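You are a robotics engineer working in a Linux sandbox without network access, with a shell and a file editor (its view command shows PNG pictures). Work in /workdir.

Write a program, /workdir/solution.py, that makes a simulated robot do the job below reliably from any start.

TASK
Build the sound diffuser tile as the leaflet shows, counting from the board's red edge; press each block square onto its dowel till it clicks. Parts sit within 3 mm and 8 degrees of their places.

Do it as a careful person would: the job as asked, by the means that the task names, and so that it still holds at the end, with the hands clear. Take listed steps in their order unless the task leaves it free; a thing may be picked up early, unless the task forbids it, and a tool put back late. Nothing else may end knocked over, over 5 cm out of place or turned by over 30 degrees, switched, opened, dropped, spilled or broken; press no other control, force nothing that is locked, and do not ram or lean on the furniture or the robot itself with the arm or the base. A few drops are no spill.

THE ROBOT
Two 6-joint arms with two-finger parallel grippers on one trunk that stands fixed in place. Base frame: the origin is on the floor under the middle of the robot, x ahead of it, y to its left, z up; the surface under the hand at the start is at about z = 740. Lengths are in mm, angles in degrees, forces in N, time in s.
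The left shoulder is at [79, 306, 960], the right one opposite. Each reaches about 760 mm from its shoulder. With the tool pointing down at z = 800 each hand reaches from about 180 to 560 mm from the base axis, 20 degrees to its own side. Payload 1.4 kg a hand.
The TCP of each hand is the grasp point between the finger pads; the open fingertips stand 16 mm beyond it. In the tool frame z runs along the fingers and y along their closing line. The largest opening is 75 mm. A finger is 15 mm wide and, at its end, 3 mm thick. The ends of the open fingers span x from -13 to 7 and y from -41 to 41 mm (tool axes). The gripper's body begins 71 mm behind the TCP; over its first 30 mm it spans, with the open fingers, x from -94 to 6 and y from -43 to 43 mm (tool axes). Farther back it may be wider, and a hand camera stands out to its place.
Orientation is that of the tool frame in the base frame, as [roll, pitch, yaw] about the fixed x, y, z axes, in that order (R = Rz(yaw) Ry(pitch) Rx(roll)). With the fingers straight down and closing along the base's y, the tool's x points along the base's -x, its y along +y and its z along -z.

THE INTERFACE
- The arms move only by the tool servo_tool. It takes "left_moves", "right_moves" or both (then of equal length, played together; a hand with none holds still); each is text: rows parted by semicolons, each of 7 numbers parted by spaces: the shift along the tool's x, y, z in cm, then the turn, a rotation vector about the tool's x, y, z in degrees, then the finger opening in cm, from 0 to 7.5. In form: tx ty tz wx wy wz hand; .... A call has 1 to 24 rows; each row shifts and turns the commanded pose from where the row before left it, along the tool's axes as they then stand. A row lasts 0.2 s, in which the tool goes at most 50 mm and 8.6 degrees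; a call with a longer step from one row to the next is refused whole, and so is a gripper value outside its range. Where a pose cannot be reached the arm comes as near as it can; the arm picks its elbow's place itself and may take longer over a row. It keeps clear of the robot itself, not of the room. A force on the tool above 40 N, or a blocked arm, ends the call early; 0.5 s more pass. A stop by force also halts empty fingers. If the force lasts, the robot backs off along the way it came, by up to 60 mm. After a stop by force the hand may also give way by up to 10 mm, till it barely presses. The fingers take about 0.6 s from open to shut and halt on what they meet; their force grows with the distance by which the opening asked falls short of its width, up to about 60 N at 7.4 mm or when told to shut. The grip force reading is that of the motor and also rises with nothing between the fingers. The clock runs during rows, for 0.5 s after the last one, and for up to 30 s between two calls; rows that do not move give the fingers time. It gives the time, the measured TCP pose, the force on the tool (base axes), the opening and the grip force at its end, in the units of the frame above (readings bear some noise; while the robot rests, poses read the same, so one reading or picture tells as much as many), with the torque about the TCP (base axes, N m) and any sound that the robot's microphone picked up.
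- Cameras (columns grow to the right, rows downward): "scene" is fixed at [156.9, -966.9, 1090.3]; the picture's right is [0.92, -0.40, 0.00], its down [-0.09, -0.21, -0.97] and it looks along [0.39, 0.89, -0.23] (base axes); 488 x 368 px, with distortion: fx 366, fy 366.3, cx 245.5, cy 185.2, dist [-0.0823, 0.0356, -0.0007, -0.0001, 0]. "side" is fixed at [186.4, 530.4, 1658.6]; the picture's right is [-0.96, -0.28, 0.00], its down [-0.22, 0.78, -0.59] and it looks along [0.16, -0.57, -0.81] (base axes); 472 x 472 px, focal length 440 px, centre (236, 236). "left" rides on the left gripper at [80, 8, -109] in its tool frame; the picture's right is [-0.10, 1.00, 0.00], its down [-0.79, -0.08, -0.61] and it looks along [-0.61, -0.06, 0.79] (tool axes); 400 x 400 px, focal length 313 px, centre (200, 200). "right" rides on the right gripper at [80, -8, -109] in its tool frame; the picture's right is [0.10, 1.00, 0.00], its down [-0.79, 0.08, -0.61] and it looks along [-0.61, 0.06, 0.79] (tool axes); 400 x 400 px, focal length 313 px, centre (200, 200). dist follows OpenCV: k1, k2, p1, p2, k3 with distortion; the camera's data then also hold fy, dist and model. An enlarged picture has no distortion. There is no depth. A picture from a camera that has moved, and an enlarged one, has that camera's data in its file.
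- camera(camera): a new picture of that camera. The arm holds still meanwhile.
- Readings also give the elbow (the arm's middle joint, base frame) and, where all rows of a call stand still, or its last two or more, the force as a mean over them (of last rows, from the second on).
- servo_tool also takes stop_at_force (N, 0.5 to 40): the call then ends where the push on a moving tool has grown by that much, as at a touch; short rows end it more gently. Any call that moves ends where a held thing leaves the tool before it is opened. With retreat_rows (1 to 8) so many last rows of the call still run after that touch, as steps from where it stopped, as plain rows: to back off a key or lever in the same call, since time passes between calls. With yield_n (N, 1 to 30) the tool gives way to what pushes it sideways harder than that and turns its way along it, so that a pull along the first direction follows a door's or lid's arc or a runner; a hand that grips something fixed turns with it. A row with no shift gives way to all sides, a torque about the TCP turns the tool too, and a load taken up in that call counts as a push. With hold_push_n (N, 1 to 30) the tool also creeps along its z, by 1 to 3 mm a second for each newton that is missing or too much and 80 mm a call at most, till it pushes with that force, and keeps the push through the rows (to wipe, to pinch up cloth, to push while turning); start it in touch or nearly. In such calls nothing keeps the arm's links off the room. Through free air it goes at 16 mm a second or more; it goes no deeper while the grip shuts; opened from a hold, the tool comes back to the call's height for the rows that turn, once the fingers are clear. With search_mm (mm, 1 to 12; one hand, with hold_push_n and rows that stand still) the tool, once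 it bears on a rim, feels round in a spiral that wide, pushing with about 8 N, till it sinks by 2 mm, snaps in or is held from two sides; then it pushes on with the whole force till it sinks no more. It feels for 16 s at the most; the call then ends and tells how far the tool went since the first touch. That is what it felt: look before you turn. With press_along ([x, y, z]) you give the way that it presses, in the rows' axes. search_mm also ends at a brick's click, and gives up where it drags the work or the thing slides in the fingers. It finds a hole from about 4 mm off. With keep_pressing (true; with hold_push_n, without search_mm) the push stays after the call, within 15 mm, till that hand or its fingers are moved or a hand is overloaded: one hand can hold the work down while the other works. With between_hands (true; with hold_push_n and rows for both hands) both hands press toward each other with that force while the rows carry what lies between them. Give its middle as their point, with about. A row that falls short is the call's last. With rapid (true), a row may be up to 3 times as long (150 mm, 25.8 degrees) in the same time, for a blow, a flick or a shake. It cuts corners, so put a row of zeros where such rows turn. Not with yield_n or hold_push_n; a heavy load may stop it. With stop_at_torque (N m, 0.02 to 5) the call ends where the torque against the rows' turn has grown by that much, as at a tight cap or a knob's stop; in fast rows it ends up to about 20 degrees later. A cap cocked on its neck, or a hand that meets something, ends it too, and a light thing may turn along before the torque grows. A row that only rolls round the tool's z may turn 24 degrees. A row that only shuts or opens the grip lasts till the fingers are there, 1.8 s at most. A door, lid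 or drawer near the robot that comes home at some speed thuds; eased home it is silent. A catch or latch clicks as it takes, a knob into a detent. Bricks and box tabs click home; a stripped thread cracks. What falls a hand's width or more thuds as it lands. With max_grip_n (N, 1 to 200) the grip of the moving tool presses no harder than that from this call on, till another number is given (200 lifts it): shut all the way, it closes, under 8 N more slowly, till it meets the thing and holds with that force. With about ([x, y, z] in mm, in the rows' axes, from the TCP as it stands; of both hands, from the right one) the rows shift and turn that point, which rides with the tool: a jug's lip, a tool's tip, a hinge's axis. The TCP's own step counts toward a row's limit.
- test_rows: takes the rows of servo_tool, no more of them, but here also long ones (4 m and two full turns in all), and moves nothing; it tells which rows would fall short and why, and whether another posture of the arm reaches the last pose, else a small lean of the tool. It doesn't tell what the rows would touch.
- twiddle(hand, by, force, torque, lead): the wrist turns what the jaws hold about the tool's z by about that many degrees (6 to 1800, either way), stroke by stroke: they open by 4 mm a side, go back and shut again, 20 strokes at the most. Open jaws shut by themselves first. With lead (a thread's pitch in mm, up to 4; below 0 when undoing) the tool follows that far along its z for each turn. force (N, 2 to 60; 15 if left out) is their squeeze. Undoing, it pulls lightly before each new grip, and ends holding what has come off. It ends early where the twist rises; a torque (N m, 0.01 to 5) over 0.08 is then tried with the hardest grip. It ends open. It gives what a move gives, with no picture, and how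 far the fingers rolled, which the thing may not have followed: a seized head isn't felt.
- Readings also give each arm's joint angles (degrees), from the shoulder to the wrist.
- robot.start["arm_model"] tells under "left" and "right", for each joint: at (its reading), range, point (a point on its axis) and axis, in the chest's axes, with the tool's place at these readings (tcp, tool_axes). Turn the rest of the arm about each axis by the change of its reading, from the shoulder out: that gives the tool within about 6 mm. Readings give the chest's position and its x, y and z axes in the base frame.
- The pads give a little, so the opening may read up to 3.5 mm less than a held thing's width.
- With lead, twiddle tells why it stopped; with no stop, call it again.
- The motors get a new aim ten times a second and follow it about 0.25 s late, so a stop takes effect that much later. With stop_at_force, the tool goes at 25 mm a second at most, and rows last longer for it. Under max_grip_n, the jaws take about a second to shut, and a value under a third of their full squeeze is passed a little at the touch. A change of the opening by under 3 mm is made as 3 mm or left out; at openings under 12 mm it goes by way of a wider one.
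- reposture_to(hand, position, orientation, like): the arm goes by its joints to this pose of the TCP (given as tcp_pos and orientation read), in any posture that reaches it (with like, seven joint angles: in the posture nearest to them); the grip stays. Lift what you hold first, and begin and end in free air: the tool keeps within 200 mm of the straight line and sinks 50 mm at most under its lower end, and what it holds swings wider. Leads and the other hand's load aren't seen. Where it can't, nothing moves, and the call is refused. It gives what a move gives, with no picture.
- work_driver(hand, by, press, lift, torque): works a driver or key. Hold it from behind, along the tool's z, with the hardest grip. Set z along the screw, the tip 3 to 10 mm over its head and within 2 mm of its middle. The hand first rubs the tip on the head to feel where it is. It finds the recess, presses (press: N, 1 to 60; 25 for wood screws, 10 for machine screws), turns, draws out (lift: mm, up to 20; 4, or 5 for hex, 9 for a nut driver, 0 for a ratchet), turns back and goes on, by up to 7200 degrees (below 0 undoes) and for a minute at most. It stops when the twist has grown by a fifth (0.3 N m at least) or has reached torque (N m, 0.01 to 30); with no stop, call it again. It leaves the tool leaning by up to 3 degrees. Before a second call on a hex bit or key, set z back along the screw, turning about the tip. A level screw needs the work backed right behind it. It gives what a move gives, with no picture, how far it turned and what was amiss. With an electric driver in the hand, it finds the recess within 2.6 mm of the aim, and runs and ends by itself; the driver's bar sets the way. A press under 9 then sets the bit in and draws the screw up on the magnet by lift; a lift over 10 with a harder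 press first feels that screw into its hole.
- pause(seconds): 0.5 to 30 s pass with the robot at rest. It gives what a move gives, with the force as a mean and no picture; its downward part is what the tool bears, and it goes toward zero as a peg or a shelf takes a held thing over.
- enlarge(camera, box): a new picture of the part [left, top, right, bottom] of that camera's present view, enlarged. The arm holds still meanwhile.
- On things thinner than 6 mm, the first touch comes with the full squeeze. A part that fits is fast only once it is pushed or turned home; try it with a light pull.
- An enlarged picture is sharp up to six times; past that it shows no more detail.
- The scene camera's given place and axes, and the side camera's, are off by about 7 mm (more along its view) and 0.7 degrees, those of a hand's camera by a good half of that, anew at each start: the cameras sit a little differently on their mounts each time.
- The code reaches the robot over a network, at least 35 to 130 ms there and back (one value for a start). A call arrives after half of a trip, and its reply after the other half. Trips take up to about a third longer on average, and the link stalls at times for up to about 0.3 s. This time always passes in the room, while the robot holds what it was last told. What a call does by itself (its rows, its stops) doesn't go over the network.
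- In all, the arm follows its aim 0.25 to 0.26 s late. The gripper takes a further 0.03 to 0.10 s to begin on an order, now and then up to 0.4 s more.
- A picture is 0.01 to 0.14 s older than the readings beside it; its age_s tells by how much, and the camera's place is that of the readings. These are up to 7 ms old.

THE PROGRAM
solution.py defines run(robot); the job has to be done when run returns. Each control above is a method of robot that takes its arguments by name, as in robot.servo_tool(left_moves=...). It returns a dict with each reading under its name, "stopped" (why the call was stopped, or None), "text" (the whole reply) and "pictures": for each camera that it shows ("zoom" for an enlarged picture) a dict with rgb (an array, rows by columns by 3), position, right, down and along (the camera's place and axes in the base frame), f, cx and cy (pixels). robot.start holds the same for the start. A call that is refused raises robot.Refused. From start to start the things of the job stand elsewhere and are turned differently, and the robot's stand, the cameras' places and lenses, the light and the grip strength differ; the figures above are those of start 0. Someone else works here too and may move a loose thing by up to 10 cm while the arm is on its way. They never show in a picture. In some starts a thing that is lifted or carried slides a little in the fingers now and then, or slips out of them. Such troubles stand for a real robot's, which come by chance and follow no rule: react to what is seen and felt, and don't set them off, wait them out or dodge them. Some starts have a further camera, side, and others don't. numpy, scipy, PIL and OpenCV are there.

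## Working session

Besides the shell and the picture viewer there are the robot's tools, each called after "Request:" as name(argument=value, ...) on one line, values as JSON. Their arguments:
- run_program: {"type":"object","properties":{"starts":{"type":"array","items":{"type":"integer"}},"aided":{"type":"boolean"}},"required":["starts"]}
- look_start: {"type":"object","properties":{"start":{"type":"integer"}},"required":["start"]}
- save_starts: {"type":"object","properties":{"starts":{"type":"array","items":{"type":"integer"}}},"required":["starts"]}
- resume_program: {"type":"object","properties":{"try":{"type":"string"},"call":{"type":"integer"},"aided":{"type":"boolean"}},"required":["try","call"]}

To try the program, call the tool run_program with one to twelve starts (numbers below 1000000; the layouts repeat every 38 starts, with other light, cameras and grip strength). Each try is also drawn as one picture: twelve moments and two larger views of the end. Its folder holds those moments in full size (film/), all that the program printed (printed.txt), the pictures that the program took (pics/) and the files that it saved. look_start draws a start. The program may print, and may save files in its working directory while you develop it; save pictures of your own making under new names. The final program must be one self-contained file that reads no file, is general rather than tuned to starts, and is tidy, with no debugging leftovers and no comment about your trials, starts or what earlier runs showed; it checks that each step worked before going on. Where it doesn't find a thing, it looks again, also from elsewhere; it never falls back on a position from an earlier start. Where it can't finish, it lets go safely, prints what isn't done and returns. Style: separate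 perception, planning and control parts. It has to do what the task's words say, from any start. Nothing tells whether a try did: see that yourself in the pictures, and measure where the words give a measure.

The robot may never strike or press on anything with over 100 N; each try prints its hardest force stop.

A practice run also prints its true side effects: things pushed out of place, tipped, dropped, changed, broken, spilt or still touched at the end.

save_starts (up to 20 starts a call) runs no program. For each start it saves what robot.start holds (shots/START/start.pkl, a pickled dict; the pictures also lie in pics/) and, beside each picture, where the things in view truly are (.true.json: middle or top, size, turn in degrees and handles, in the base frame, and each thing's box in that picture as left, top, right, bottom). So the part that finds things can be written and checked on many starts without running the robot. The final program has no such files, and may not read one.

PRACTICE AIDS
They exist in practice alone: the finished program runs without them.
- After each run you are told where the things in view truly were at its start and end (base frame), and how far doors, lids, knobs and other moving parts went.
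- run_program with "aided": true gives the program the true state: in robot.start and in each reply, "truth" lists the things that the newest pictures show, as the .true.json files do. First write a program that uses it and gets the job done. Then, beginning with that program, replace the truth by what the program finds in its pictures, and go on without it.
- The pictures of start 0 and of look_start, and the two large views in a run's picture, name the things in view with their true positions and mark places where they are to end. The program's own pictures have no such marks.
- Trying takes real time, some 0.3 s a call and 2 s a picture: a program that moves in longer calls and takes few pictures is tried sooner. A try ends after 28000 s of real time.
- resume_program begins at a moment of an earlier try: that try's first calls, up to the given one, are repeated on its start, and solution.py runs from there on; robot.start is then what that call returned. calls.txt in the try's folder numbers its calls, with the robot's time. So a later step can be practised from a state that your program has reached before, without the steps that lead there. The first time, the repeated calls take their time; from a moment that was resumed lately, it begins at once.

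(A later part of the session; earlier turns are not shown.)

```bash
cd /workdir; cat src/3_planning.py
```

```text
# ======================================================================================
# Planning
# ======================================================================================

OPENING = 53.0
GRIP_POINT = np.array([-1.0, 0.0, 7.0])  # the middle of the pads' contact, in the tool frame
GRIP_DEPTHS = (8.0, 12.0, 18.0, 26.0)  # of that point under a block's top
TILTS = (-40, -30, -20, -10, 0, 8, 15, 22, 28, 34, 40, 45, 50, 54, 58, 61)  # degrees
FLIP_TILTS = {-40: 50, 50: -40, 54: -36}  # degrees, before and after a quarter turn
BEST_TILT = 15  # degrees: the wrist then stands right over the block
LEAST_GAP, ROOMY_GAP, TRAVEL_GAP = 4.0, 14.0, 20.0
LEAST_RESERVE = 2.6  # degrees
PRESS_FORCES = (21.0, 27.0)
QUARTERS = np.radians([0, 90, 180, 270])
DOWN = np.array([0.0, 0.0, -1.0])
DETOUR_COST, CLEARING_COST = 4.0, 9.0
HIGH_POSTURES = np.radians([(-12, -10, 22, 0), (12, -27, 15, 0)])  # of the four middle joints
WALL_GAP = 96.0  # behind the middle of the leaflet
PLATFORM = (make_pose((35, 0, 820)), np.array([250.0, 860.0, 60.0]))

Grip = namedtuple("Grip", "arm tool opening cost blockers")
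Site = namedtuple("Site", "room rise pressed")
Transfer = namedtuple("Transfer", "block take put target cell")


@functools.lru_cache
def hand_shape(opening):
    """The hand as spheres (x, y, z, radius) in the tool frame; most are mere points."""
    points = []
    for level, z in enumerate(np.linspace(FINGER_SECTIONS[0, 0], FINGER_SECTIONS[-1, 0], 40)):
        rear, inner, outer = (np.interp(-z, -FINGER_SECTIONS[:, 0], column)
                              for column in FINGER_SECTIONS.T[1:])
        count = 1 if level % 3 else int((FINGER_FRONT - rear) / 9) + 2  # the slanted edge is densest
        points += itertools.product(np.linspace(rear - 1.5, FINGER_FRONT, count),
                                    np.outer((-1, 1), opening / 2 + np.r_[inner, outer]).flat, [z])
    points += [(x, y, z) for x, y, z in itertools.product(np.linspace(-94, 6, 11),
                                                          np.linspace(-43, 43, 9), (-71, -86, -101))
               if z == -71 or abs(x + 44) > 49 or abs(y) > 42]
    motor = [(-44, 0, z, 34) for z in (-120, -145, -170)]
    camera = [(x, 0, -117, 14) for x in range(0, 70, 15)] + [(88, 0, -117, 24)]
    return np.r_[np.c_[points, np.zeros(len(points))], motor, camera]


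def block_shape(block):
    """Points on the surface of a held block, as spheres in the tool frame."""
    ticks = [np.linspace(-side / 2, side / 2, int(side / 12) + 2) for side in block.size]
    points = np.array(list(itertools.product(*ticks)))
    points = points[np.any(abs(points) > block.size / 2 - 0.1, axis=1)]
    return np.c_[transform(block.local, points), np.zeros(len(points))]


def placed_shape(tool, shape):
    return np.c_[transform(tool, shape[:, :3]), shape[:, 3]]


def top_of(pose, size):
    return pose[2, 3] + abs(pose[2, :3]) @ size / 2


def grip_pose(point, yaw, tilt, cant):
    rotation = rot_z(yaw) @ rot_x(np.radians(cant)) @ tool_rotation(0.0, np.radians(tilt))
    return make_pose(point - rotation @ GRIP_POINT, rotation)


def heading(tool):
    """The yaw and tilt of a tool whose closing line is level."""
    yaw = np.arctan2(-tool[0, 1], tool[1, 1])
    return yaw, np.arctan2(tool[:2, 2] @ (np.cos(yaw), np.sin(yaw)), -tool[2, 2])


def bearing(arm, point):
    return np.arctan2(point[1] - arm.foot[1, 3], point[0] - arm.foot[0, 3])


def pushing_aim(arm, tool, force):
    """The aim at which the tool, stopped at this pose, pushes down with that force."""
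    joints = arm.joints_for(raised(tool, -FLEX * force))
    return joints + arm.lead(joints, transform(tool, GRIP_POINT), force * DOWN)


def aligned(pose, direction):
    """The pose turned by the least angle that lays one of its axes along the direction."""
    axis = max((sign * axis for axis in pose[:3, :3].T for sign in (-1, 1)),
               key=lambda axis: axis @ direction)
    turn = unit(np.cross(axis, direction)) * np.arccos(min(1.0, axis @ direction))
    return make_pose(pose[:3, 3], Rotation.from_rotvec(turn).as_matrix() @ pose[:3, :3])


def squared_in_fingers(local):
    """Where closing fingers bring a block, in the tool frame."""
    return shifted(aligned(local, (0, 1, 0)), (0, -local[1, 3], 0))


def resting_pose(pose, size):
    """The nearest pose at which a block rests on the table."""
    pose = aligned(pose, (0, 0, 1))
    return raised(pose, TABLE_Z - 2 * pose[2, 3] + top_of(pose, size))


def entry_gates(scene, cell):
    """Where a block on its way down to the cell passes its neighbours' top edges, as shifts from
    its seat in the board's axes. It keeps as far from each edge as taller neighbours let it."""
    beside = [(cell_point(block.cell)[:2] - cell_point(cell)[:2], block.size[2])
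              for block in scene.blocks if block.cell and max(abs(np.subtract(block.cell, cell))) == 1]
    shifts = np.array(list(itertools.product(np.arange(-2.5, 2.6, 0.25), repeat=2)))
    gates = []
    for level in sorted({height for _, height in beside}, reverse=True):
        risk = 0.01 * np.sum(shifts ** 2, axis=1)
        for place, height in beside:
            gap = np.max(abs(shifts - place), axis=1) - BLOCK_WIDTH
            risk += np.exp(-gap / 1.5) if height == level else (height > level) * (gap < 0.7)
        gates.append(np.r_[shifts[np.argmin(risk)], level])
    return gates


class Room:
    """Obstacles, as boxes (pose, size) under names."""
    FAR = 40.0

    def __init__(self, boxes):
        self.names = list(boxes)
        self.poses = np.array([pose for pose, _ in boxes.values()])
        self.halves = np.array([size for _, size in boxes.values()]) / 2
        self.extents = np.einsum("mij,mj->mi", abs(self.poses[:, :3, :3]), self.halves)

    def gaps(self, spheres):
        """The distance from the spheres to each box, up to FAR; below zero where they overlap."""
        low = np.min(spheres[:, :3] - spheres[:, 3:], axis=0) - self.FAR
        high = np.max(spheres[:, :3] + spheres[:, 3:], axis=0) + self.FAR
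        middles = self.poses[:, :3, 3]
        near = np.all((middles + self.extents > low) & (middles - self.extents < high), axis=1)
        local = (spheres[:, :3] - middles[near, None]) @ self.poses[near, :3, :3]
        beyond = abs(local) - self.halves[near, None]
        distances = np.linalg.norm(np.maximum(beyond, 0), axis=2) + np.minimum(beyond.max(axis=2), 0)
        gaps = np.full(len(self.names), self.FAR)
        gaps[near] = np.min(distances - spheres[:, 3], axis=1, initial=self.FAR)
        return gaps


def platform_gap(arm, joints, opening):
    """The hand's distance from the robot's platform as the robot reckons it, by its readings."""
    hand = placed_shape(arm.links(joints)[-1], hand_shape(opening))
    return Room({"platform": PLATFORM}).gaps(hand)[0]


class Planner:
    """Finds free ways and viewpoints for the arms in the scene as it is known."""

    def __init__(self, scene):
        self.scene = scene

    def room(self, without=()):
        scene = self.scene
        boxes = {"table": (make_pose((500, 0, TABLE_Z - 50)), (2000, 2000, 100)),
                 "unknown": (make_pose((500, 0, TABLE_Z)), (2000, 2000, 2 * BLOCK_HEIGHTS["grey"])),
                 "platform": PLATFORM}
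        for arm in scene.arms.values():
            boxes[arm] = (arm.foot, (110, 110, 220))
        if scene.board:
            field = 3 * PITCH + 2 * DOWEL_RADIUS
            boxes["dowels"] = (scene.board.local, (field, field, BOARD_SIZE[2] + 2 * DOWEL_HEIGHT))
        if scene.leaflet:
            boxes["stand"] = (scene.leaflet.local @ make_pose((0, 0, -60)), (300, 297, 120))
            boxes["wall"] = (make_pose(scene.leaflet.local[:3, 3] + (WALL_GAP + 100, 0, 0)),
                             (200, 2000, 2000))
        elif scene.board:
            boxes["stand"] = (make_pose(scene.board.local[:3, 3] + (170, 0, 0), rot_y(LEAFLET_LEAN)),
                              (100, 600, 2 * LEAFLET_SIZE[1]))
        for body in scene.bodies:
            if not isinstance(body.carrier, ArmModel):
                boxes[body] = (body.pose(), body.size)
        return Room({name: box for name, box in boxes.items() if name not in without})

    def shape(self, arm, opening):
        load = self.scene.load(arm)
        return np.r_[hand_shape(BLOCK_WIDTH), block_shape(load)] if load else hand_shape(opening)

    def free_height(self, arm, tool, opening):
        """How far to rise from this pose to be clear for travel, within the arm's reach."""
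        room, shape, height = self.room(), self.shape(arm, opening), 0.0
        while (height < 180 and arm.reaches(raised(tool, height + 8), 1.0)
               and room.gaps(placed_shape(raised(tool, height), shape)).min() < TRAVEL_GAP + 4):
            height += 8
        return height

    def route(self, arm, start, goal, opening):
        """Postures that lead from start to goal over the obstacles, or None."""
        room, shape = self.room(), self.shape(arm, opening)

        def gaps(joints):
            return np.r_[room.gaps(placed_shape(arm.true_tool(joints), shape)),
                         platform_gap(arm, joints, opening or BLOCK_WIDTH)]

        def free(a, b, needed):
            count = int(np.degrees(abs(b - a) @ (1, 1, 1, 0.6, 0.4, 0.3)) / 2) + 2
            return all(np.all(gaps(joints) >= needed) for joints in np.linspace(a, b, count))

        def lifted(joints, needed):
            """The posture itself, and those reached from it on the way to a high posture."""
            postures = [joints + share * np.r_[0, high - joints[1:5], 0]
                        for share, high in itertools.product((0.2, 0.45, 0.7, 1), HIGH_POSTURES)]
            return [joints] + [posture for posture in postures if free(joints, posture, needed)]

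        for gap in (TRAVEL_GAP, 2 * LEAST_GAP, 1.0):
            needed = np.minimum(np.minimum(gaps(start), gaps(goal)) - 2, gap)
            if free(start, goal, needed):
                return [goal]
            ways = [(start, first, second, goal) for first, second in
                    itertools.product(lifted(start, needed), lifted(goal, needed))]
            for way in sorted(ways, key=lambda way: np.linalg.norm(np.diff(way, axis=0), axis=1).sum()):
                if free(way[1], way[2], needed):
                    return [b for a, b in zip(way, way[1:]) if b is not a]
        return None

    def viewpoint(self, arm, target, distance, yaw, tilt):
        """A free posture from which the camera sees the target, as near as may be to the
        wished distance and heading, or None."""
        room, shape = self.room(), self.shape(arm, FULL_OPENING)
        sight = rot_y(np.radians(-21))[:, 2]  # the middle of the view ahead of the fingers
        changes = itertools.product((0, 25, -25, 50, -50, 80, -80, 120, 170),
                                    (0, 20, -20, 45, -45, 80, -80),
                                    (0, -8, 8, -16, 16, -25, 25, -35, 35, 45))
        for farther, turn, lean in sorted(changes, key=lambda c: np.abs(c) @ (0.3, 0.6, 1)):
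            rotation = tool_rotation(yaw + np.radians(turn), tilt + np.radians(lean))
            tool = make_pose(target - rotation @ (arm.mount[:3, 3] + (distance + farther) * sight),
                             rotation)
            if (distance + farther > 170 and arm.reaches(tool, 4.0)
                    and room.gaps(placed_shape(tool, shape)).min() > TRAVEL_GAP
                    and platform_gap(arm, arm.joints_for(tool), FULL_OPENING) > LEAST_GAP):
                return arm.joints_for(tool)
        return None


class Sequencer:
    """Chooses which block goes where next, by which arm and with which grip."""

    def __init__(self, scene, planner):
        self.scene, self.planner = scene, planner
        self.setbacks = Counter()  # by block, by cell and by (arm, tilt)
        corners = transform(scene.board.local, box_corners(BOARD_SIZE) * 0.8)
        known = np.r_[corners, [block.local[:3, 3] for block in scene.blocks]]
        self.table = cv2.convexHull(known[:, :2].astype(np.float32))

    def site(self, block, pose, pressed):
        foot = 2 * pose[2, 3] - top_of(pose, block.size)
        rise = 22 + max([DOWEL_HEIGHT] + [
            top_of(other.pose(), other.size) - foot for other in self.scene.resting
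            if other is not block and np.linalg.norm((other.pose() - pose)[:2, 3]) < 72])
        return Site(self.planner.room((block, "unknown", pressed and "dowels")), rise, pressed)

    def judge(self, arm, tool, opening, site, grace=0.0):
        """The grip at this tool pose, with the loose blocks in its way, or None. The limits
        on gaps and on the joints' reserve are eased by grace."""
        room, rise, pressed = site
        joints = arm.joints_for(tool)
        reserve = arm.reserve(joints)
        if min(reserve, arm.reserve(arm.joints_for(raised(tool, rise)))) < LEAST_RESERVE - grace:
            return None
        gaps = room.gaps(placed_shape(tool, hand_shape(opening)))
        blockers = [name for name, gap in zip(room.names, gaps) if gap < LEAST_GAP - grace]
        if not all(name in self.scene.loose for name in blockers):
            return None
        if any(platform_gap(arm, pushing_aim(arm, tool, force), opening) < LEAST_GAP - grace
               for force in ((0, 10, *PRESS_FORCES) if pressed else (0,))):
            return None
        tight = np.maximum(ROOMY_GAP - gaps[gaps >= LEAST_GAP - grace], 0) / (ROOMY_GAP - LEAST_GAP)
        cost = np.sum(tight ** 2 + tight ** 8) + ramp(reserve, 12.0, 0.0) + CLEARING_COST * len(blockers)
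        cost += ((np.degrees(heading(tool)[1]) - BEST_TILT) / 35) ** 2
        if pressed:
            lead = arm.lead(joints, tool[:3, 3], PRESS_FORCES[0] * DOWN)
            cost += (np.degrees(np.linalg.norm(lead[3:])) / 9) ** 4
        return Grip(arm, tool, opening, cost, blockers)

    def all_grips(self, block, pose, pressed=False, tilts=TILTS, skew=0, cant=0, short=0):
        """The grips of the block at this pose, each with its key (arm, tilt, depth). They are
        skew to its faces and canted sideways by so many degrees, and so far short of its middle."""
        site, top = self.site(block, pose, pressed), top_of(pose, block.size)
        middle = transform(pose, (0, 0, min(block.size[2] / 2 - 10, 15)))
        yaws = [np.arctan2(-axis[0], axis[1]) + np.radians(skew + turn)
                for axis in pose[:3, :2].T if abs(axis[2]) < 0.5 for turn in (0, 180)]
        depths = [depth for depth in GRIP_DEPTHS if depth + 17 < 2 * (top - pose[2, 3])]
        for arm, tilt, depth, yaw in itertools.product(self.scene.arms.values(), tilts, depths, yaws):
            point = np.r_[middle[:2], top - depth] - short * rot_z(yaw)[:, 0]
            grip = self.judge(arm, grip_pose(point, yaw, tilt, cant), OPENING + abs(skew) / 2, site)
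            if grip:
                extra = (depths[-1] - depth) / 25 + (skew / 12) ** 2 + (cant / 6) ** 2 + (short / 6) ** 2
                yield (arm, tilt, depth), grip._replace(cost=grip.cost + extra + self.setbacks[arm, tilt])

    @staticmethod
    def best_by_key(grips):
        return dict(sorted(grips, key=lambda entry: -entry[1].cost))

    def grips(self, block, pose, pressed=False):
        return self.best_by_key(self.all_grips(block, pose, pressed))

    def rough_grips(self, block):
        """Grips that will do to fetch a block from the end of the arm's reach."""
        ways = itertools.product((0, 10, -10, 20, -20, 30, -30), (0, 7, -7, 13, -13), (0, 6, 11))
        return self.best_by_key(entry for way in ways for entry in
                                self.all_grips(block, block.local, False, TILTS[-4:], *way))

    @staticmethod
    def pair(takes, puts):
        """The cost and the two ends of the best grip that serves at both."""
        return min(((takes[key].cost + puts[key].cost, takes[key], puts[key])
                    for key in takes if key in puts), key=lambda option: option[0],
                   default=(np.inf, None, None))

    @staticmethod
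    def cheapest(grips):
        return min(grips.values(), key=lambda grip: grip.cost, default=Grip(None, None, 0, 1e3, []))

    def spots(self, block, reserved, lying=False):
        """Free places on the table, roomiest first, out of the reserved grips' way."""
        radius = np.hypot(BLOCK_WIDTH, max(BLOCK_WIDTH, lying * block.size[2])) / 2
        room = self.planner.room(without=(block, "unknown", "table"))
        hands = [placed_shape(grip.tool, hand_shape(grip.opening)) for grip in reserved]
        others = [other.pose()[:2, 3] for other in self.scene.resting if other is not block]
        left, near, width, depth = cv2.boundingRect(self.table)
        found = []
        for x, y in itertools.product(range(left, left + width, 10), range(near, near + depth, 10)):
            if cv2.pointPolygonTest(self.table, (x, y), False) < 0:
                continue
            column = Room({block: (make_pose((x, y, TABLE_Z)), 2 * np.r_[radius, radius, block.size[2]])})
            axis = np.array([(x, y, TABLE_Z + z, radius) for z in np.linspace(0, block.size[2], 4)])
            gap = room.gaps(axis).min()
            if gap > 10 and all(column.gaps(hand)[0] > ROOMY_GAP for hand in hands):
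                space = min([130] + [np.hypot(*(other - (x, y))) for other in others])
                found.append(((130 - space) / 30 + (Room.FAR - gap) / 30, np.array([x, y], float)))
        chosen = []
        for crowding, spot in sorted(found, key=lambda entry: entry[0]):
            if len(chosen) < 24 and all(np.hypot(*(spot - other)) > 45 for _, other in chosen):
                chosen.append((crowding, spot))
        return chosen

    def detour(self, block, takes, seats, reserved):
        """A transfer to a place on the table from which the block can go on, or None."""
        best = (np.inf, None)
        for (crowding, spot), yaw in itertools.product(self.spots(block, reserved), (0, 30, 60)):
            if crowding + self.cheapest(takes).cost >= best[0] - 1:
                break
            target = make_pose(np.r_[spot, TABLE_Z + block.size[2] / 2], rot_z(np.radians(yaw)))
            there = {key: grip for key, grip in self.grips(block, target).items() if not grip.blockers}
            cost, take, put = self.pair(takes, there)
            onward = self.pair(there, seats)[0] - self.cheapest(seats).cost if seats else 0.0
            if cost + crowding + min(onward, 3 * DETOUR_COST) < best[0]:
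                best = (cost + crowding + min(onward, 3 * DETOUR_COST),
                        Transfer(block, take, put, target, None))
        return best[1]

    def set_downs(self, block, arm, local, tilt):
        """The free grips of this tilt, best first, that set a block held so down on the table."""
        lying, puts = abs((tool_rotation(0.0, tilt) @ local[:3, :3])[2, 2]) < 0.7, []
        for (crowding, spot), yaw in itertools.product(self.spots(block, (), lying), range(0, 360, 20)):
            rotation = tool_rotation(np.radians(yaw), tilt) @ local[:3, :3]
            target = resting_pose(make_pose(np.r_[spot, TABLE_Z], rotation), block.size)
            tool = target @ inverse(local)
            put = arm.reaches(tool, LEAST_RESERVE) and self.judge(
                arm, tool, OPENING, self.site(block, target, False), 2.5)
            if put and not put.blockers:
                puts.append(put._replace(cost=put.cost + crowding))
        return sorted(puts, key=lambda put: put.cost)

    def flips(self, block, pose):
        """Grips, best first, each with the tilt that then turns the block toward upright."""
        found = []
        for (_, tilt, _), grip in self.all_grips(block, pose, tilts=FLIP_TILTS):
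            after = np.radians(FLIP_TILTS[tilt])
            turned = tool_rotation(0.0, after) @ (inverse(grip.tool) @ pose)[:3, :3]
            if turned[2, 2] > pose[2, 2] + 0.4:
                found.append((grip, after))
        return sorted(found, key=lambda flip: flip[0].cost)

    def righting(self, block):
        """A transfer that brings a fallen block a step nearer to standing on the table: it is
        turned by a quarter, or else laid where that can be done. None if there is no way."""
        def promising(pose):
            return pose[2, 2] > 0.9 or any(not grip.blockers for grip, _ in self.flips(block, pose))

        plain = sorted((self.grips(block, block.local) or self.rough_grips(block)).values(),
                       key=lambda grip: grip.cost)
        options = self.flips(block, block.local)[:6] + [(grip, heading(grip.tool)[1]) for grip in plain[:6]]
        for take, tilt in sorted(options, key=lambda option: len(option[0].blockers)):
            local = inverse(take.tool) @ block.local
            put = next((put for put in self.set_downs(block, take.arm, local, tilt)
                        if promising(put.tool @ local)), None)
            transfer = put and self.unblocked(Transfer(block, take, put, put.tool @ local, None))
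            if transfer:
                return transfer
        return None

    def unblocked(self, transfer, reserved=(), tried=()):
        """The transfer itself, or one that first takes a block out of its way, or None."""
        if transfer is None:
            return None
        blockers = transfer.take.blockers + transfer.put.blockers
        if not blockers:
            return transfer
        reserved, tried = (*reserved, transfer.take, transfer.put), (*tried, transfer.block)
        for block in sorted(blockers, key=lambda block: -block.size[2]):
            takes = {key: grip for key, grip in self.grips(block, block.local).items()
                     if block.upright and not set(grip.blockers) & set(tried)}
            clearing = self.unblocked(self.detour(block, takes, None, reserved), reserved, tried)
            if clearing:
                return clearing
        return None

    def next_transfer(self, kind, cells):
        """The next move toward filling these cells with blocks of this kind, or None."""
        for block in self.scene.loose:
            transfer = not block.upright and self.righting(block)
            if transfer:
                return transfer
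        blocks = [block for block in self.scene.loose if block.kind == kind and block.upright]
        if not blocks:
            return None
        takes = {block: self.grips(block, block.local) for block in blocks}
        seats = {cell: self.grips(Block(kind, None), self.scene.board.seat(cell, kind), True)
                 for cell in cells}
        direct, costs = {}, {}
        for block, cell in itertools.product(blocks, cells):
            direct[block, cell] = self.pair(takes[block], seats[cell])
            round_about = (self.cheapest(takes[block]).cost + self.cheapest(seats[cell]).cost
                           + DETOUR_COST * (1 + block.detours ** 2 / 2))
            costs[block, cell] = min(direct[block, cell][0], round_about)
        for cell in sorted(cells, key=lambda cell: (self.setbacks[cell] // 2, -self.farness(cell))):
            def total(block):
                later = [other for other in cells if other != cell]
                rest = min(sum(min(costs[pair], 20) for pair in zip(order, later)) for order in
                           itertools.permutations(other for other in blocks if other is not block))
                return costs[block, cell] + 0.6 * rest + 2 * self.setbacks[block]

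            for block in sorted(blocks, key=total) if seats[cell] else ():
                cost, take, put = direct[block, cell]
                transfer = None
                if cost > costs[block, cell]:
                    transfer = self.unblocked(
                        self.detour(block, takes[block] or self.rough_grips(block), seats[cell],
                                    [self.cheapest(seats[cell])]))
                if take and not transfer:
                    transfer = self.unblocked(
                        Transfer(block, take, put, self.scene.board.seat(cell, kind), cell))
                if transfer:
                    return transfer
        return None

    def delivery(self, block, planned):
        """Where the held block can go as it now sits in the fingers: to the planned place if
        there is one, else onto a free spot of the table. None if there is no such place."""
        arm = block.carrier
        if planned:
            if planned.cell:
                seat = self.scene.board.seat(planned.cell, block.kind)
                targets = [seat @ make_pose(rotation=rot_z(turn)) for turn in QUARTERS]
            else:
                targets = [resting_pose(planned.put.tool @ block.local, block.size)]
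            site = self.site(block, targets[0], bool(planned.cell))
            puts = [self.judge(arm, target @ inverse(block.local), OPENING, site, 2.5)
                    for target in targets]
            puts = [put for put in puts if put and not put.blockers]
            if puts:
                put = min(puts, key=lambda put: put.cost)
                return Transfer(block, None, put, put.tool @ block.local, planned.cell)
        for turn in QUARTERS[[0, 1, 3, 2]]:
            top = rot_y(turn) @ block.local[:3, 2]
            tilt = np.arctan2(-top[0], -top[2])
            puts = self.set_downs(block, arm, block.local, tilt) if top[2] < -0.3 else []
            if puts:
                return Transfer(block, None, puts[0], puts[0].tool @ block.local, None)
        return None

    def farness(self, cell):
        """Far cells are filled first: the hand has to lean over the near ones to reach them."""
        point = transform(self.scene.board.local, cell_point(cell))
        return min(np.hypot(*(point - arm.foot[:3, 3])[:2]) for arm in self.scene.arms.values())
```

```bash
cd /workdir; cat src/4_control.py; cat src/9_dev.py
```

```text
# ======================================================================================
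# Control
# ======================================================================================

MOST_ROWS = 24
DITHER = np.radians([0.6, -0.8, 0.8, 1.5, 1.5, 1.5])  # a little over the joints' dead bands
TREMBLE = DITHER * [[1], [-1]]
JIGGLE = np.r_[TREMBLE, TREMBLE * (-1, 1, 1, 1, -1, -1)]


class Setback(Exception):
    """A step went wrong; the job looks again and goes on from what it finds."""


def dithered(postures, shares, pattern=TREMBLE):
    """The postures with a shake laid over them, which keeps friction from holding joints back."""
    return [joints + share * shake
            for joints, share, shake in zip(postures, shares, itertools.cycle(pattern))]


class Hand:
    """Moves one arm along postures, and keeps its readings."""

    def __init__(self, robot, arm):
        self.robot, self.arm, self.side = robot, arm, arm.side
        self.reply = robot.start
        self.aim, self.opening = self.joints, FULL_OPENING
        self.clicks = 0  # heard while this hand moved, less the pops of blocks that came off again
        self.anchor()

    @property
    def joints(self):
        return self.arm.solve(read_tool_pose(self.reply, self.side))

    @property
    def tool(self):
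        return self.arm.true_tool(self.joints)

    @property
    def width(self):
        return self.reply[self.side + "_grip_width"]

    @property
    def holding(self):
        return self.opening == 0 and self.width > 20

    def listen(self, reply):
        for line in reply["text"].splitlines():
            if line.startswith("heard"):
                self.clicks += line.count("snap") + line.count("click") - line.count("pop")
        return reply

    def picture(self):
        reply = self.listen(self.robot.camera(camera=self.side))
        return View(self.arm, reply["pictures"][self.side], self.width)

    def anchor(self):
        """Make the present pose the commanded one, from which rows count."""
        self.aim = self.joints
        position, orientation, like = (list(self.reply[f"{self.side}_{name}"])
                                       for name in ("tcp_pos", "orientation", "joint angles"))
        try:
            self.reply = self.listen(self.robot.reposture_to(
                hand=self.side, position=position, orientation=orientation, like=like))
        except self.robot.Refused:
            self.reply = self.listen(self.robot.pause(seconds=0.5))

    def play(self, way, opening=None, pace=45.0, may_stop=False):
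        """Pass through the postures, one to a row unless that would be more than pace mm."""
        loaded = self.holding and not opening
        self.opening = self.opening if opening is None else opening
        postures = self.paced(np.clip(way, JOINT_LOW, JOINT_HIGH), pace)
        for first in range(0, len(postures), MOST_ROWS):
            trouble = self.send(postures[first:first + MOST_ROWS])
            if trouble:
                self.anchor()
            if loaded and not self.holding:
                raise Setback(f"the block slipped from the {self.side} hand")
            if trouble and may_stop:
                return
            if trouble:
                raise Setback(f"the {self.side} arm {trouble}")

    def send(self, postures):
        """Play one call's rows; returns what kept the arm from following them, or None."""
        poses = [self.arm.links(joints)[-1] for joints in (self.aim, *postures)]
        steps = [to_step(inverse(a) @ b) for a, b in zip(poses, poses[1:])]
        rows = [(*step[:3] / 10, *np.degrees(step[3:]), self.opening / 10) for step in steps]
        text = ";".join(" ".join(f"{value:.5f}" for value in row) for row in rows)
        try:
            self.reply = self.listen(self.robot.servo_tool(**{self.side + "_moves": text}))
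        except self.robot.Refused:
            return "refused a move"
        self.aim = postures[-1]
        if "out of reach" in self.reply["text"] or "short by" in self.reply["text"]:
            return "fell short of its aim"
        return "was stopped" if self.reply["stopped"] else None

    def paced(self, way, pace):
        """The way from the present aim, cut into rows of at most pace mm."""
        postures, last = [], self.aim
        for goal in way:
            poses = [self.arm.links(joints)[-1] for joints in np.linspace(last, goal, 7)]
            steps = np.array([to_step(inverse(a) @ b) for a, b in zip(poses, poses[1:])])
            count = 6 * max(np.linalg.norm(steps[:, :3], axis=1).max() / pace,
                            np.linalg.norm(steps[:, 3:], axis=1).max() / np.radians(7.5))
            postures += list(np.linspace(last, goal, int(count) + 2)[1:])
            last = goal
        return postures

    def travel(self, way, opening=None):
        """Follow a way of postures and come to rest at its end."""
        postures = [self.aim] + self.paced(way, 38.0)
        easing = [0.3 * postures[-2] + 0.7 * postures[-1]]
        self.play(postures[1:-1] + easing + [way[-1]] * 2, opening)

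    def line(self, start, goal, pace):
        """Postures, after the start, that take the tool straight to the goal pose."""
        shift = start[:3, 3] - goal[:3, 3]
        count = int(np.linalg.norm(shift) / pace) + 1
        return [self.arm.joints_for(shifted(goal, shift * (1 - index / count)))
                for index in range(1, count + 1)]

    def slide(self, goal, pace=15.0, shake=0.0, opening=None):
        """Move the tool in a straight line."""
        postures = self.paced(self.line(self.arm.true_tool(self.aim), goal, pace), 2 * pace)
        if shake:
            shares = [shake] * len(postures) + [0.6 * shake, 0.3 * shake, 0.0]
            postures = dithered(postures + [self.arm.joints_for(goal)] * 3, shares)
        self.play(postures, opening)

    def settle(self, goal, point, tolerance, trim=(0.0, 0.0, 0.0)):
        """Bring a point of the tool frame to rest over its place at the goal pose. The trim is
        the shift of the aim that makes up for the arm's trailing; returns its new value."""
        for attempt in range(7):
            miss = transform(self.tool, point) - transform(goal, point)
            trim = trim - (0.4 if attempt else 0.3) * miss
            if max(np.hypot(*miss[:2]), 0.7 * abs(miss[2])) < tolerance * (1 + (attempt / 5) ** 2):
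                log("   settle", attempt, miss, trim)  # DEV
                return trim
            if np.linalg.norm(miss) > 16:
                break
            joints = self.arm.joints_for(shifted(goal, trim))
            self.play(dithered([joints] * 6, (1.0, 0.85, 0.65, 0.45, 0.2, 0.0)))
        log("NOTE settle", attempt, miss)  # DEV
        raise Setback(f"the {self.side} hand doesn't come to its aim")

    def push(self, pose, forces, shake):
        """Bear down on what stops the tool at this pose, with one force to a row, jiggling."""
        aims = [pushing_aim(self.arm, pose, force) for force in forces]
        self.play(dithered(aims, [shake] * (len(aims) - 1) + [0.0], JIGGLE), may_stop=True)

    def ease(self, pose, force):
        self.play([pushing_aim(self.arm, pose, force)], pace=12.0, may_stop=True)

    def shut(self):
        self.play([self.aim] * 2, 0.0)

    def open(self, opening, aim):
        """Open the fingers while the aim goes over to this one. A stop halts them, so insist."""
        for _ in range(3):
            self.play(np.linspace(self.aim, aim, 3), opening, may_stop=True)
            if self.width > opening - 4:
                return
        raise Setback(f"the {self.side} hand doesn't open")




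import pickle, time
np.set_printoptions(precision=1, suppress=True, linewidth=200)
cv2.setNumThreads(1)
REC=None
import builtins
def log(*a):
    if REC: builtins.print(*a,file=REC.file,flush=True)
    else: builtins.print(*a,flush=True)
def print(*a,**k):
    if REC and str(a[0]).startswith('Trying'): return
    builtins.print(*a,**k)
def clock(): return REC.clock if REC else 0
class Recorder:
    def __init__(s,robot):
        global REC; REC=s
        s.robot=robot; s.start=robot.start; s.Refused=robot.Refused; s.file=open('log.txt','w'); s.clock=0; s.n=0; s.k=0; s.pics={}; s.last=None
        os.makedirs('dump',exist_ok=True)
    known=None; tcp=[]; held=[]
    def monitor(s,r):
        if 'left_tcp_pos' in r: s.held=s.tcp; s.tcp=[np.array(r[k+'_tcp_pos']) for k in SIDES if 20<r[k+'_grip_width']<50]
        T=r.get('truth') or []
        if s.known is None: s.known=list(s.start.get('truth') or [])
        for t in T:
            c=np.array(t['centre'])
            if any(k['name']==t['name'] and np.linalg.norm(c-k['centre'])<3.5 and abs(k['tilt']-t['tilt'])<4 for k in s.known): continue
            s.known.append(t)
            if not any(np.linalg.norm(c-p)<60 for p in s.tcp+s.held) or 'board' in t['name']: log('MOVED',s.n,s.clock,t['name'],t['centre'],t['yaw'],t['tilt'])
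    def __getattr__(s,name):
        def call(**kw):
            s.n+=1
            try: r=getattr(s.robot,name)(**kw)
            except s.Refused as e: log('!! refused',s.n,name,e); raise
            s.clock=r.get('clock',s.clock)
            s.reply=r; s.monitor(r)
            if name=='camera': s.last=r
            else:
                extra=[l for l in r['text'].split('\n') if l and l!='heard: snap' and not l.startswith(('left_','right_','left joints','right joints','chest','clock','stops so far','head pan'))]
                if extra or r['stopped']: log('!!',s.n,s.clock,r['stopped'],extra)
            return r
        return call
def truth_of(b,view):
    P=b.pose(view.tool); T=[t for t in view.truth or [] if t['name'].startswith(b.kind if isinstance(b,Block) else 'dowel')]
    return min(T,key=lambda t:np.linalg.norm(t['centre']-P[:3,3])) if T else None
def state(scene):
    nm=lambda c: None if c is None else 'board' if c is scene.board else c.side
    return dict(cov=scene.covariance.copy(),plan=scene.plan,dowels=scene.board and scene.board.dowels,arms={k:(a.errors.copy(),a.neutral,a.mount) for k,a in scene.arms.items()},
        bodies=[(getattr(b,'kind',type(b).__name__),b.local,nm(b.carrier),b.slot,getattr(b,'cell',None)) for b in scene.bodies])
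def load_dump(path):
    d=pickle.load(open(path,'rb')); S=d['state']; sc=Scene(pickle.load(open('/workdir/shots/0/start.pkl','rb')))
    sc.covariance=S['cov']; sc.plan=S['plan']
    for k,a in sc.arms.items(): a.errors,a.neutral,a.mount=S['arms'][k]
    for kind,local,c,slot,cell in S['bodies']:
        if kind=='Board': b=sc.board=Board(local); b.dowels=S['dowels']
        elif kind=='Leaflet': b=sc.leaflet=Leaflet(local)
        else: b=Block(kind,local); b.cell=cell
        b.slot=slot; b.carrier=sc.board if c=='board' else sc.arms.get(c); sc.bodies.append(b)
    v=View(sc.arms[d['side']],d['picture'],d['opening']); v.truth=d['truth']; v.tool,v.camera=d['poses']
    return sc,v
def dump(tag,scene,view,sightings=None):
    if not REC: return
    L=scene.load(view.arm)
    if L and tag=='before': REC.grip=L.local
    if L and tag=='after':
        d=to_step(inverse(REC.grip)@L.local)
        if np.linalg.norm(d[:3])>2.5 or np.linalg.norm(d[3:])>.04: log('SLID',REC.k,REC.n,d[:3],np.degrees(d[3:]))
    if tag!='after':
        REC.k+=1
        pickle.dump(dict(state=state(scene),picture=view.picture,side=view.arm.side,opening=view.opening,truth=view.truth,poses=(view.tool,view.camera)),open('dump/%03d_%s.pkl'%(REC.k,tag),'wb'))
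    for b,s in (sightings or {}).items():
        if s.doubtful:
            t=truth_of(b,view) if not isinstance(b,Leaflet) else None
            log('   see',REC.k,'call',REC.n,'BAD' if s.bad else 'ok' if s.good else 'weak',getattr(b,'kind',type(b).__name__),'held' if isinstance(b.carrier,ArmModel) else getattr(b,'cell',''),b.pose(view.tool)[:3,3],s.area,'%.2f'%s.colour,s.marks,'%.2f'%s.edges,t and (t['centre'],t['tilt']))

def overlay(scene, view, scale=1):
    im=cv2.resize(view.rgb[...,::-1].astype(np.uint8),None,fx=scale,fy=scale,interpolation=cv2.INTER_CUBIC)
    b=scene.present(view)
    m=EdgeMatch(view,b,b,view.opening>70) if b else None
    if m and len(m.point):
        m.search(2*m.slack)
        for p,ok in zip(m.pixel,(m.weight>0)&(abs(m.misses())<m.slack)):
            cv2.circle(im,tuple(np.rint(((p+.5)*scale-.5)*16).astype(int).tolist()),16,(0,255,0) if ok else (255,0,255),-1,cv2.LINE_AA,4)
    return im
PAL=np.array([(120,200,230),(0,120,255),(200,0,150),(50,50,50),(0,0,220),(0,160,0),(255,255,255)],np.float32)
def classes(view): return (view.colours@PAL*(0.5+0.5*view.free[...,None])).astype(np.uint8)
def sheet(ims,cols,name='/workdir/view/a.png'):
    ims=list(ims)
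    while len(ims)%cols: ims.append(ims[0]*0)
    cv2.imwrite(name,np.vstack([np.hstack(ims[i:i+cols]) for i in range(0,len(ims),cols)]))
```

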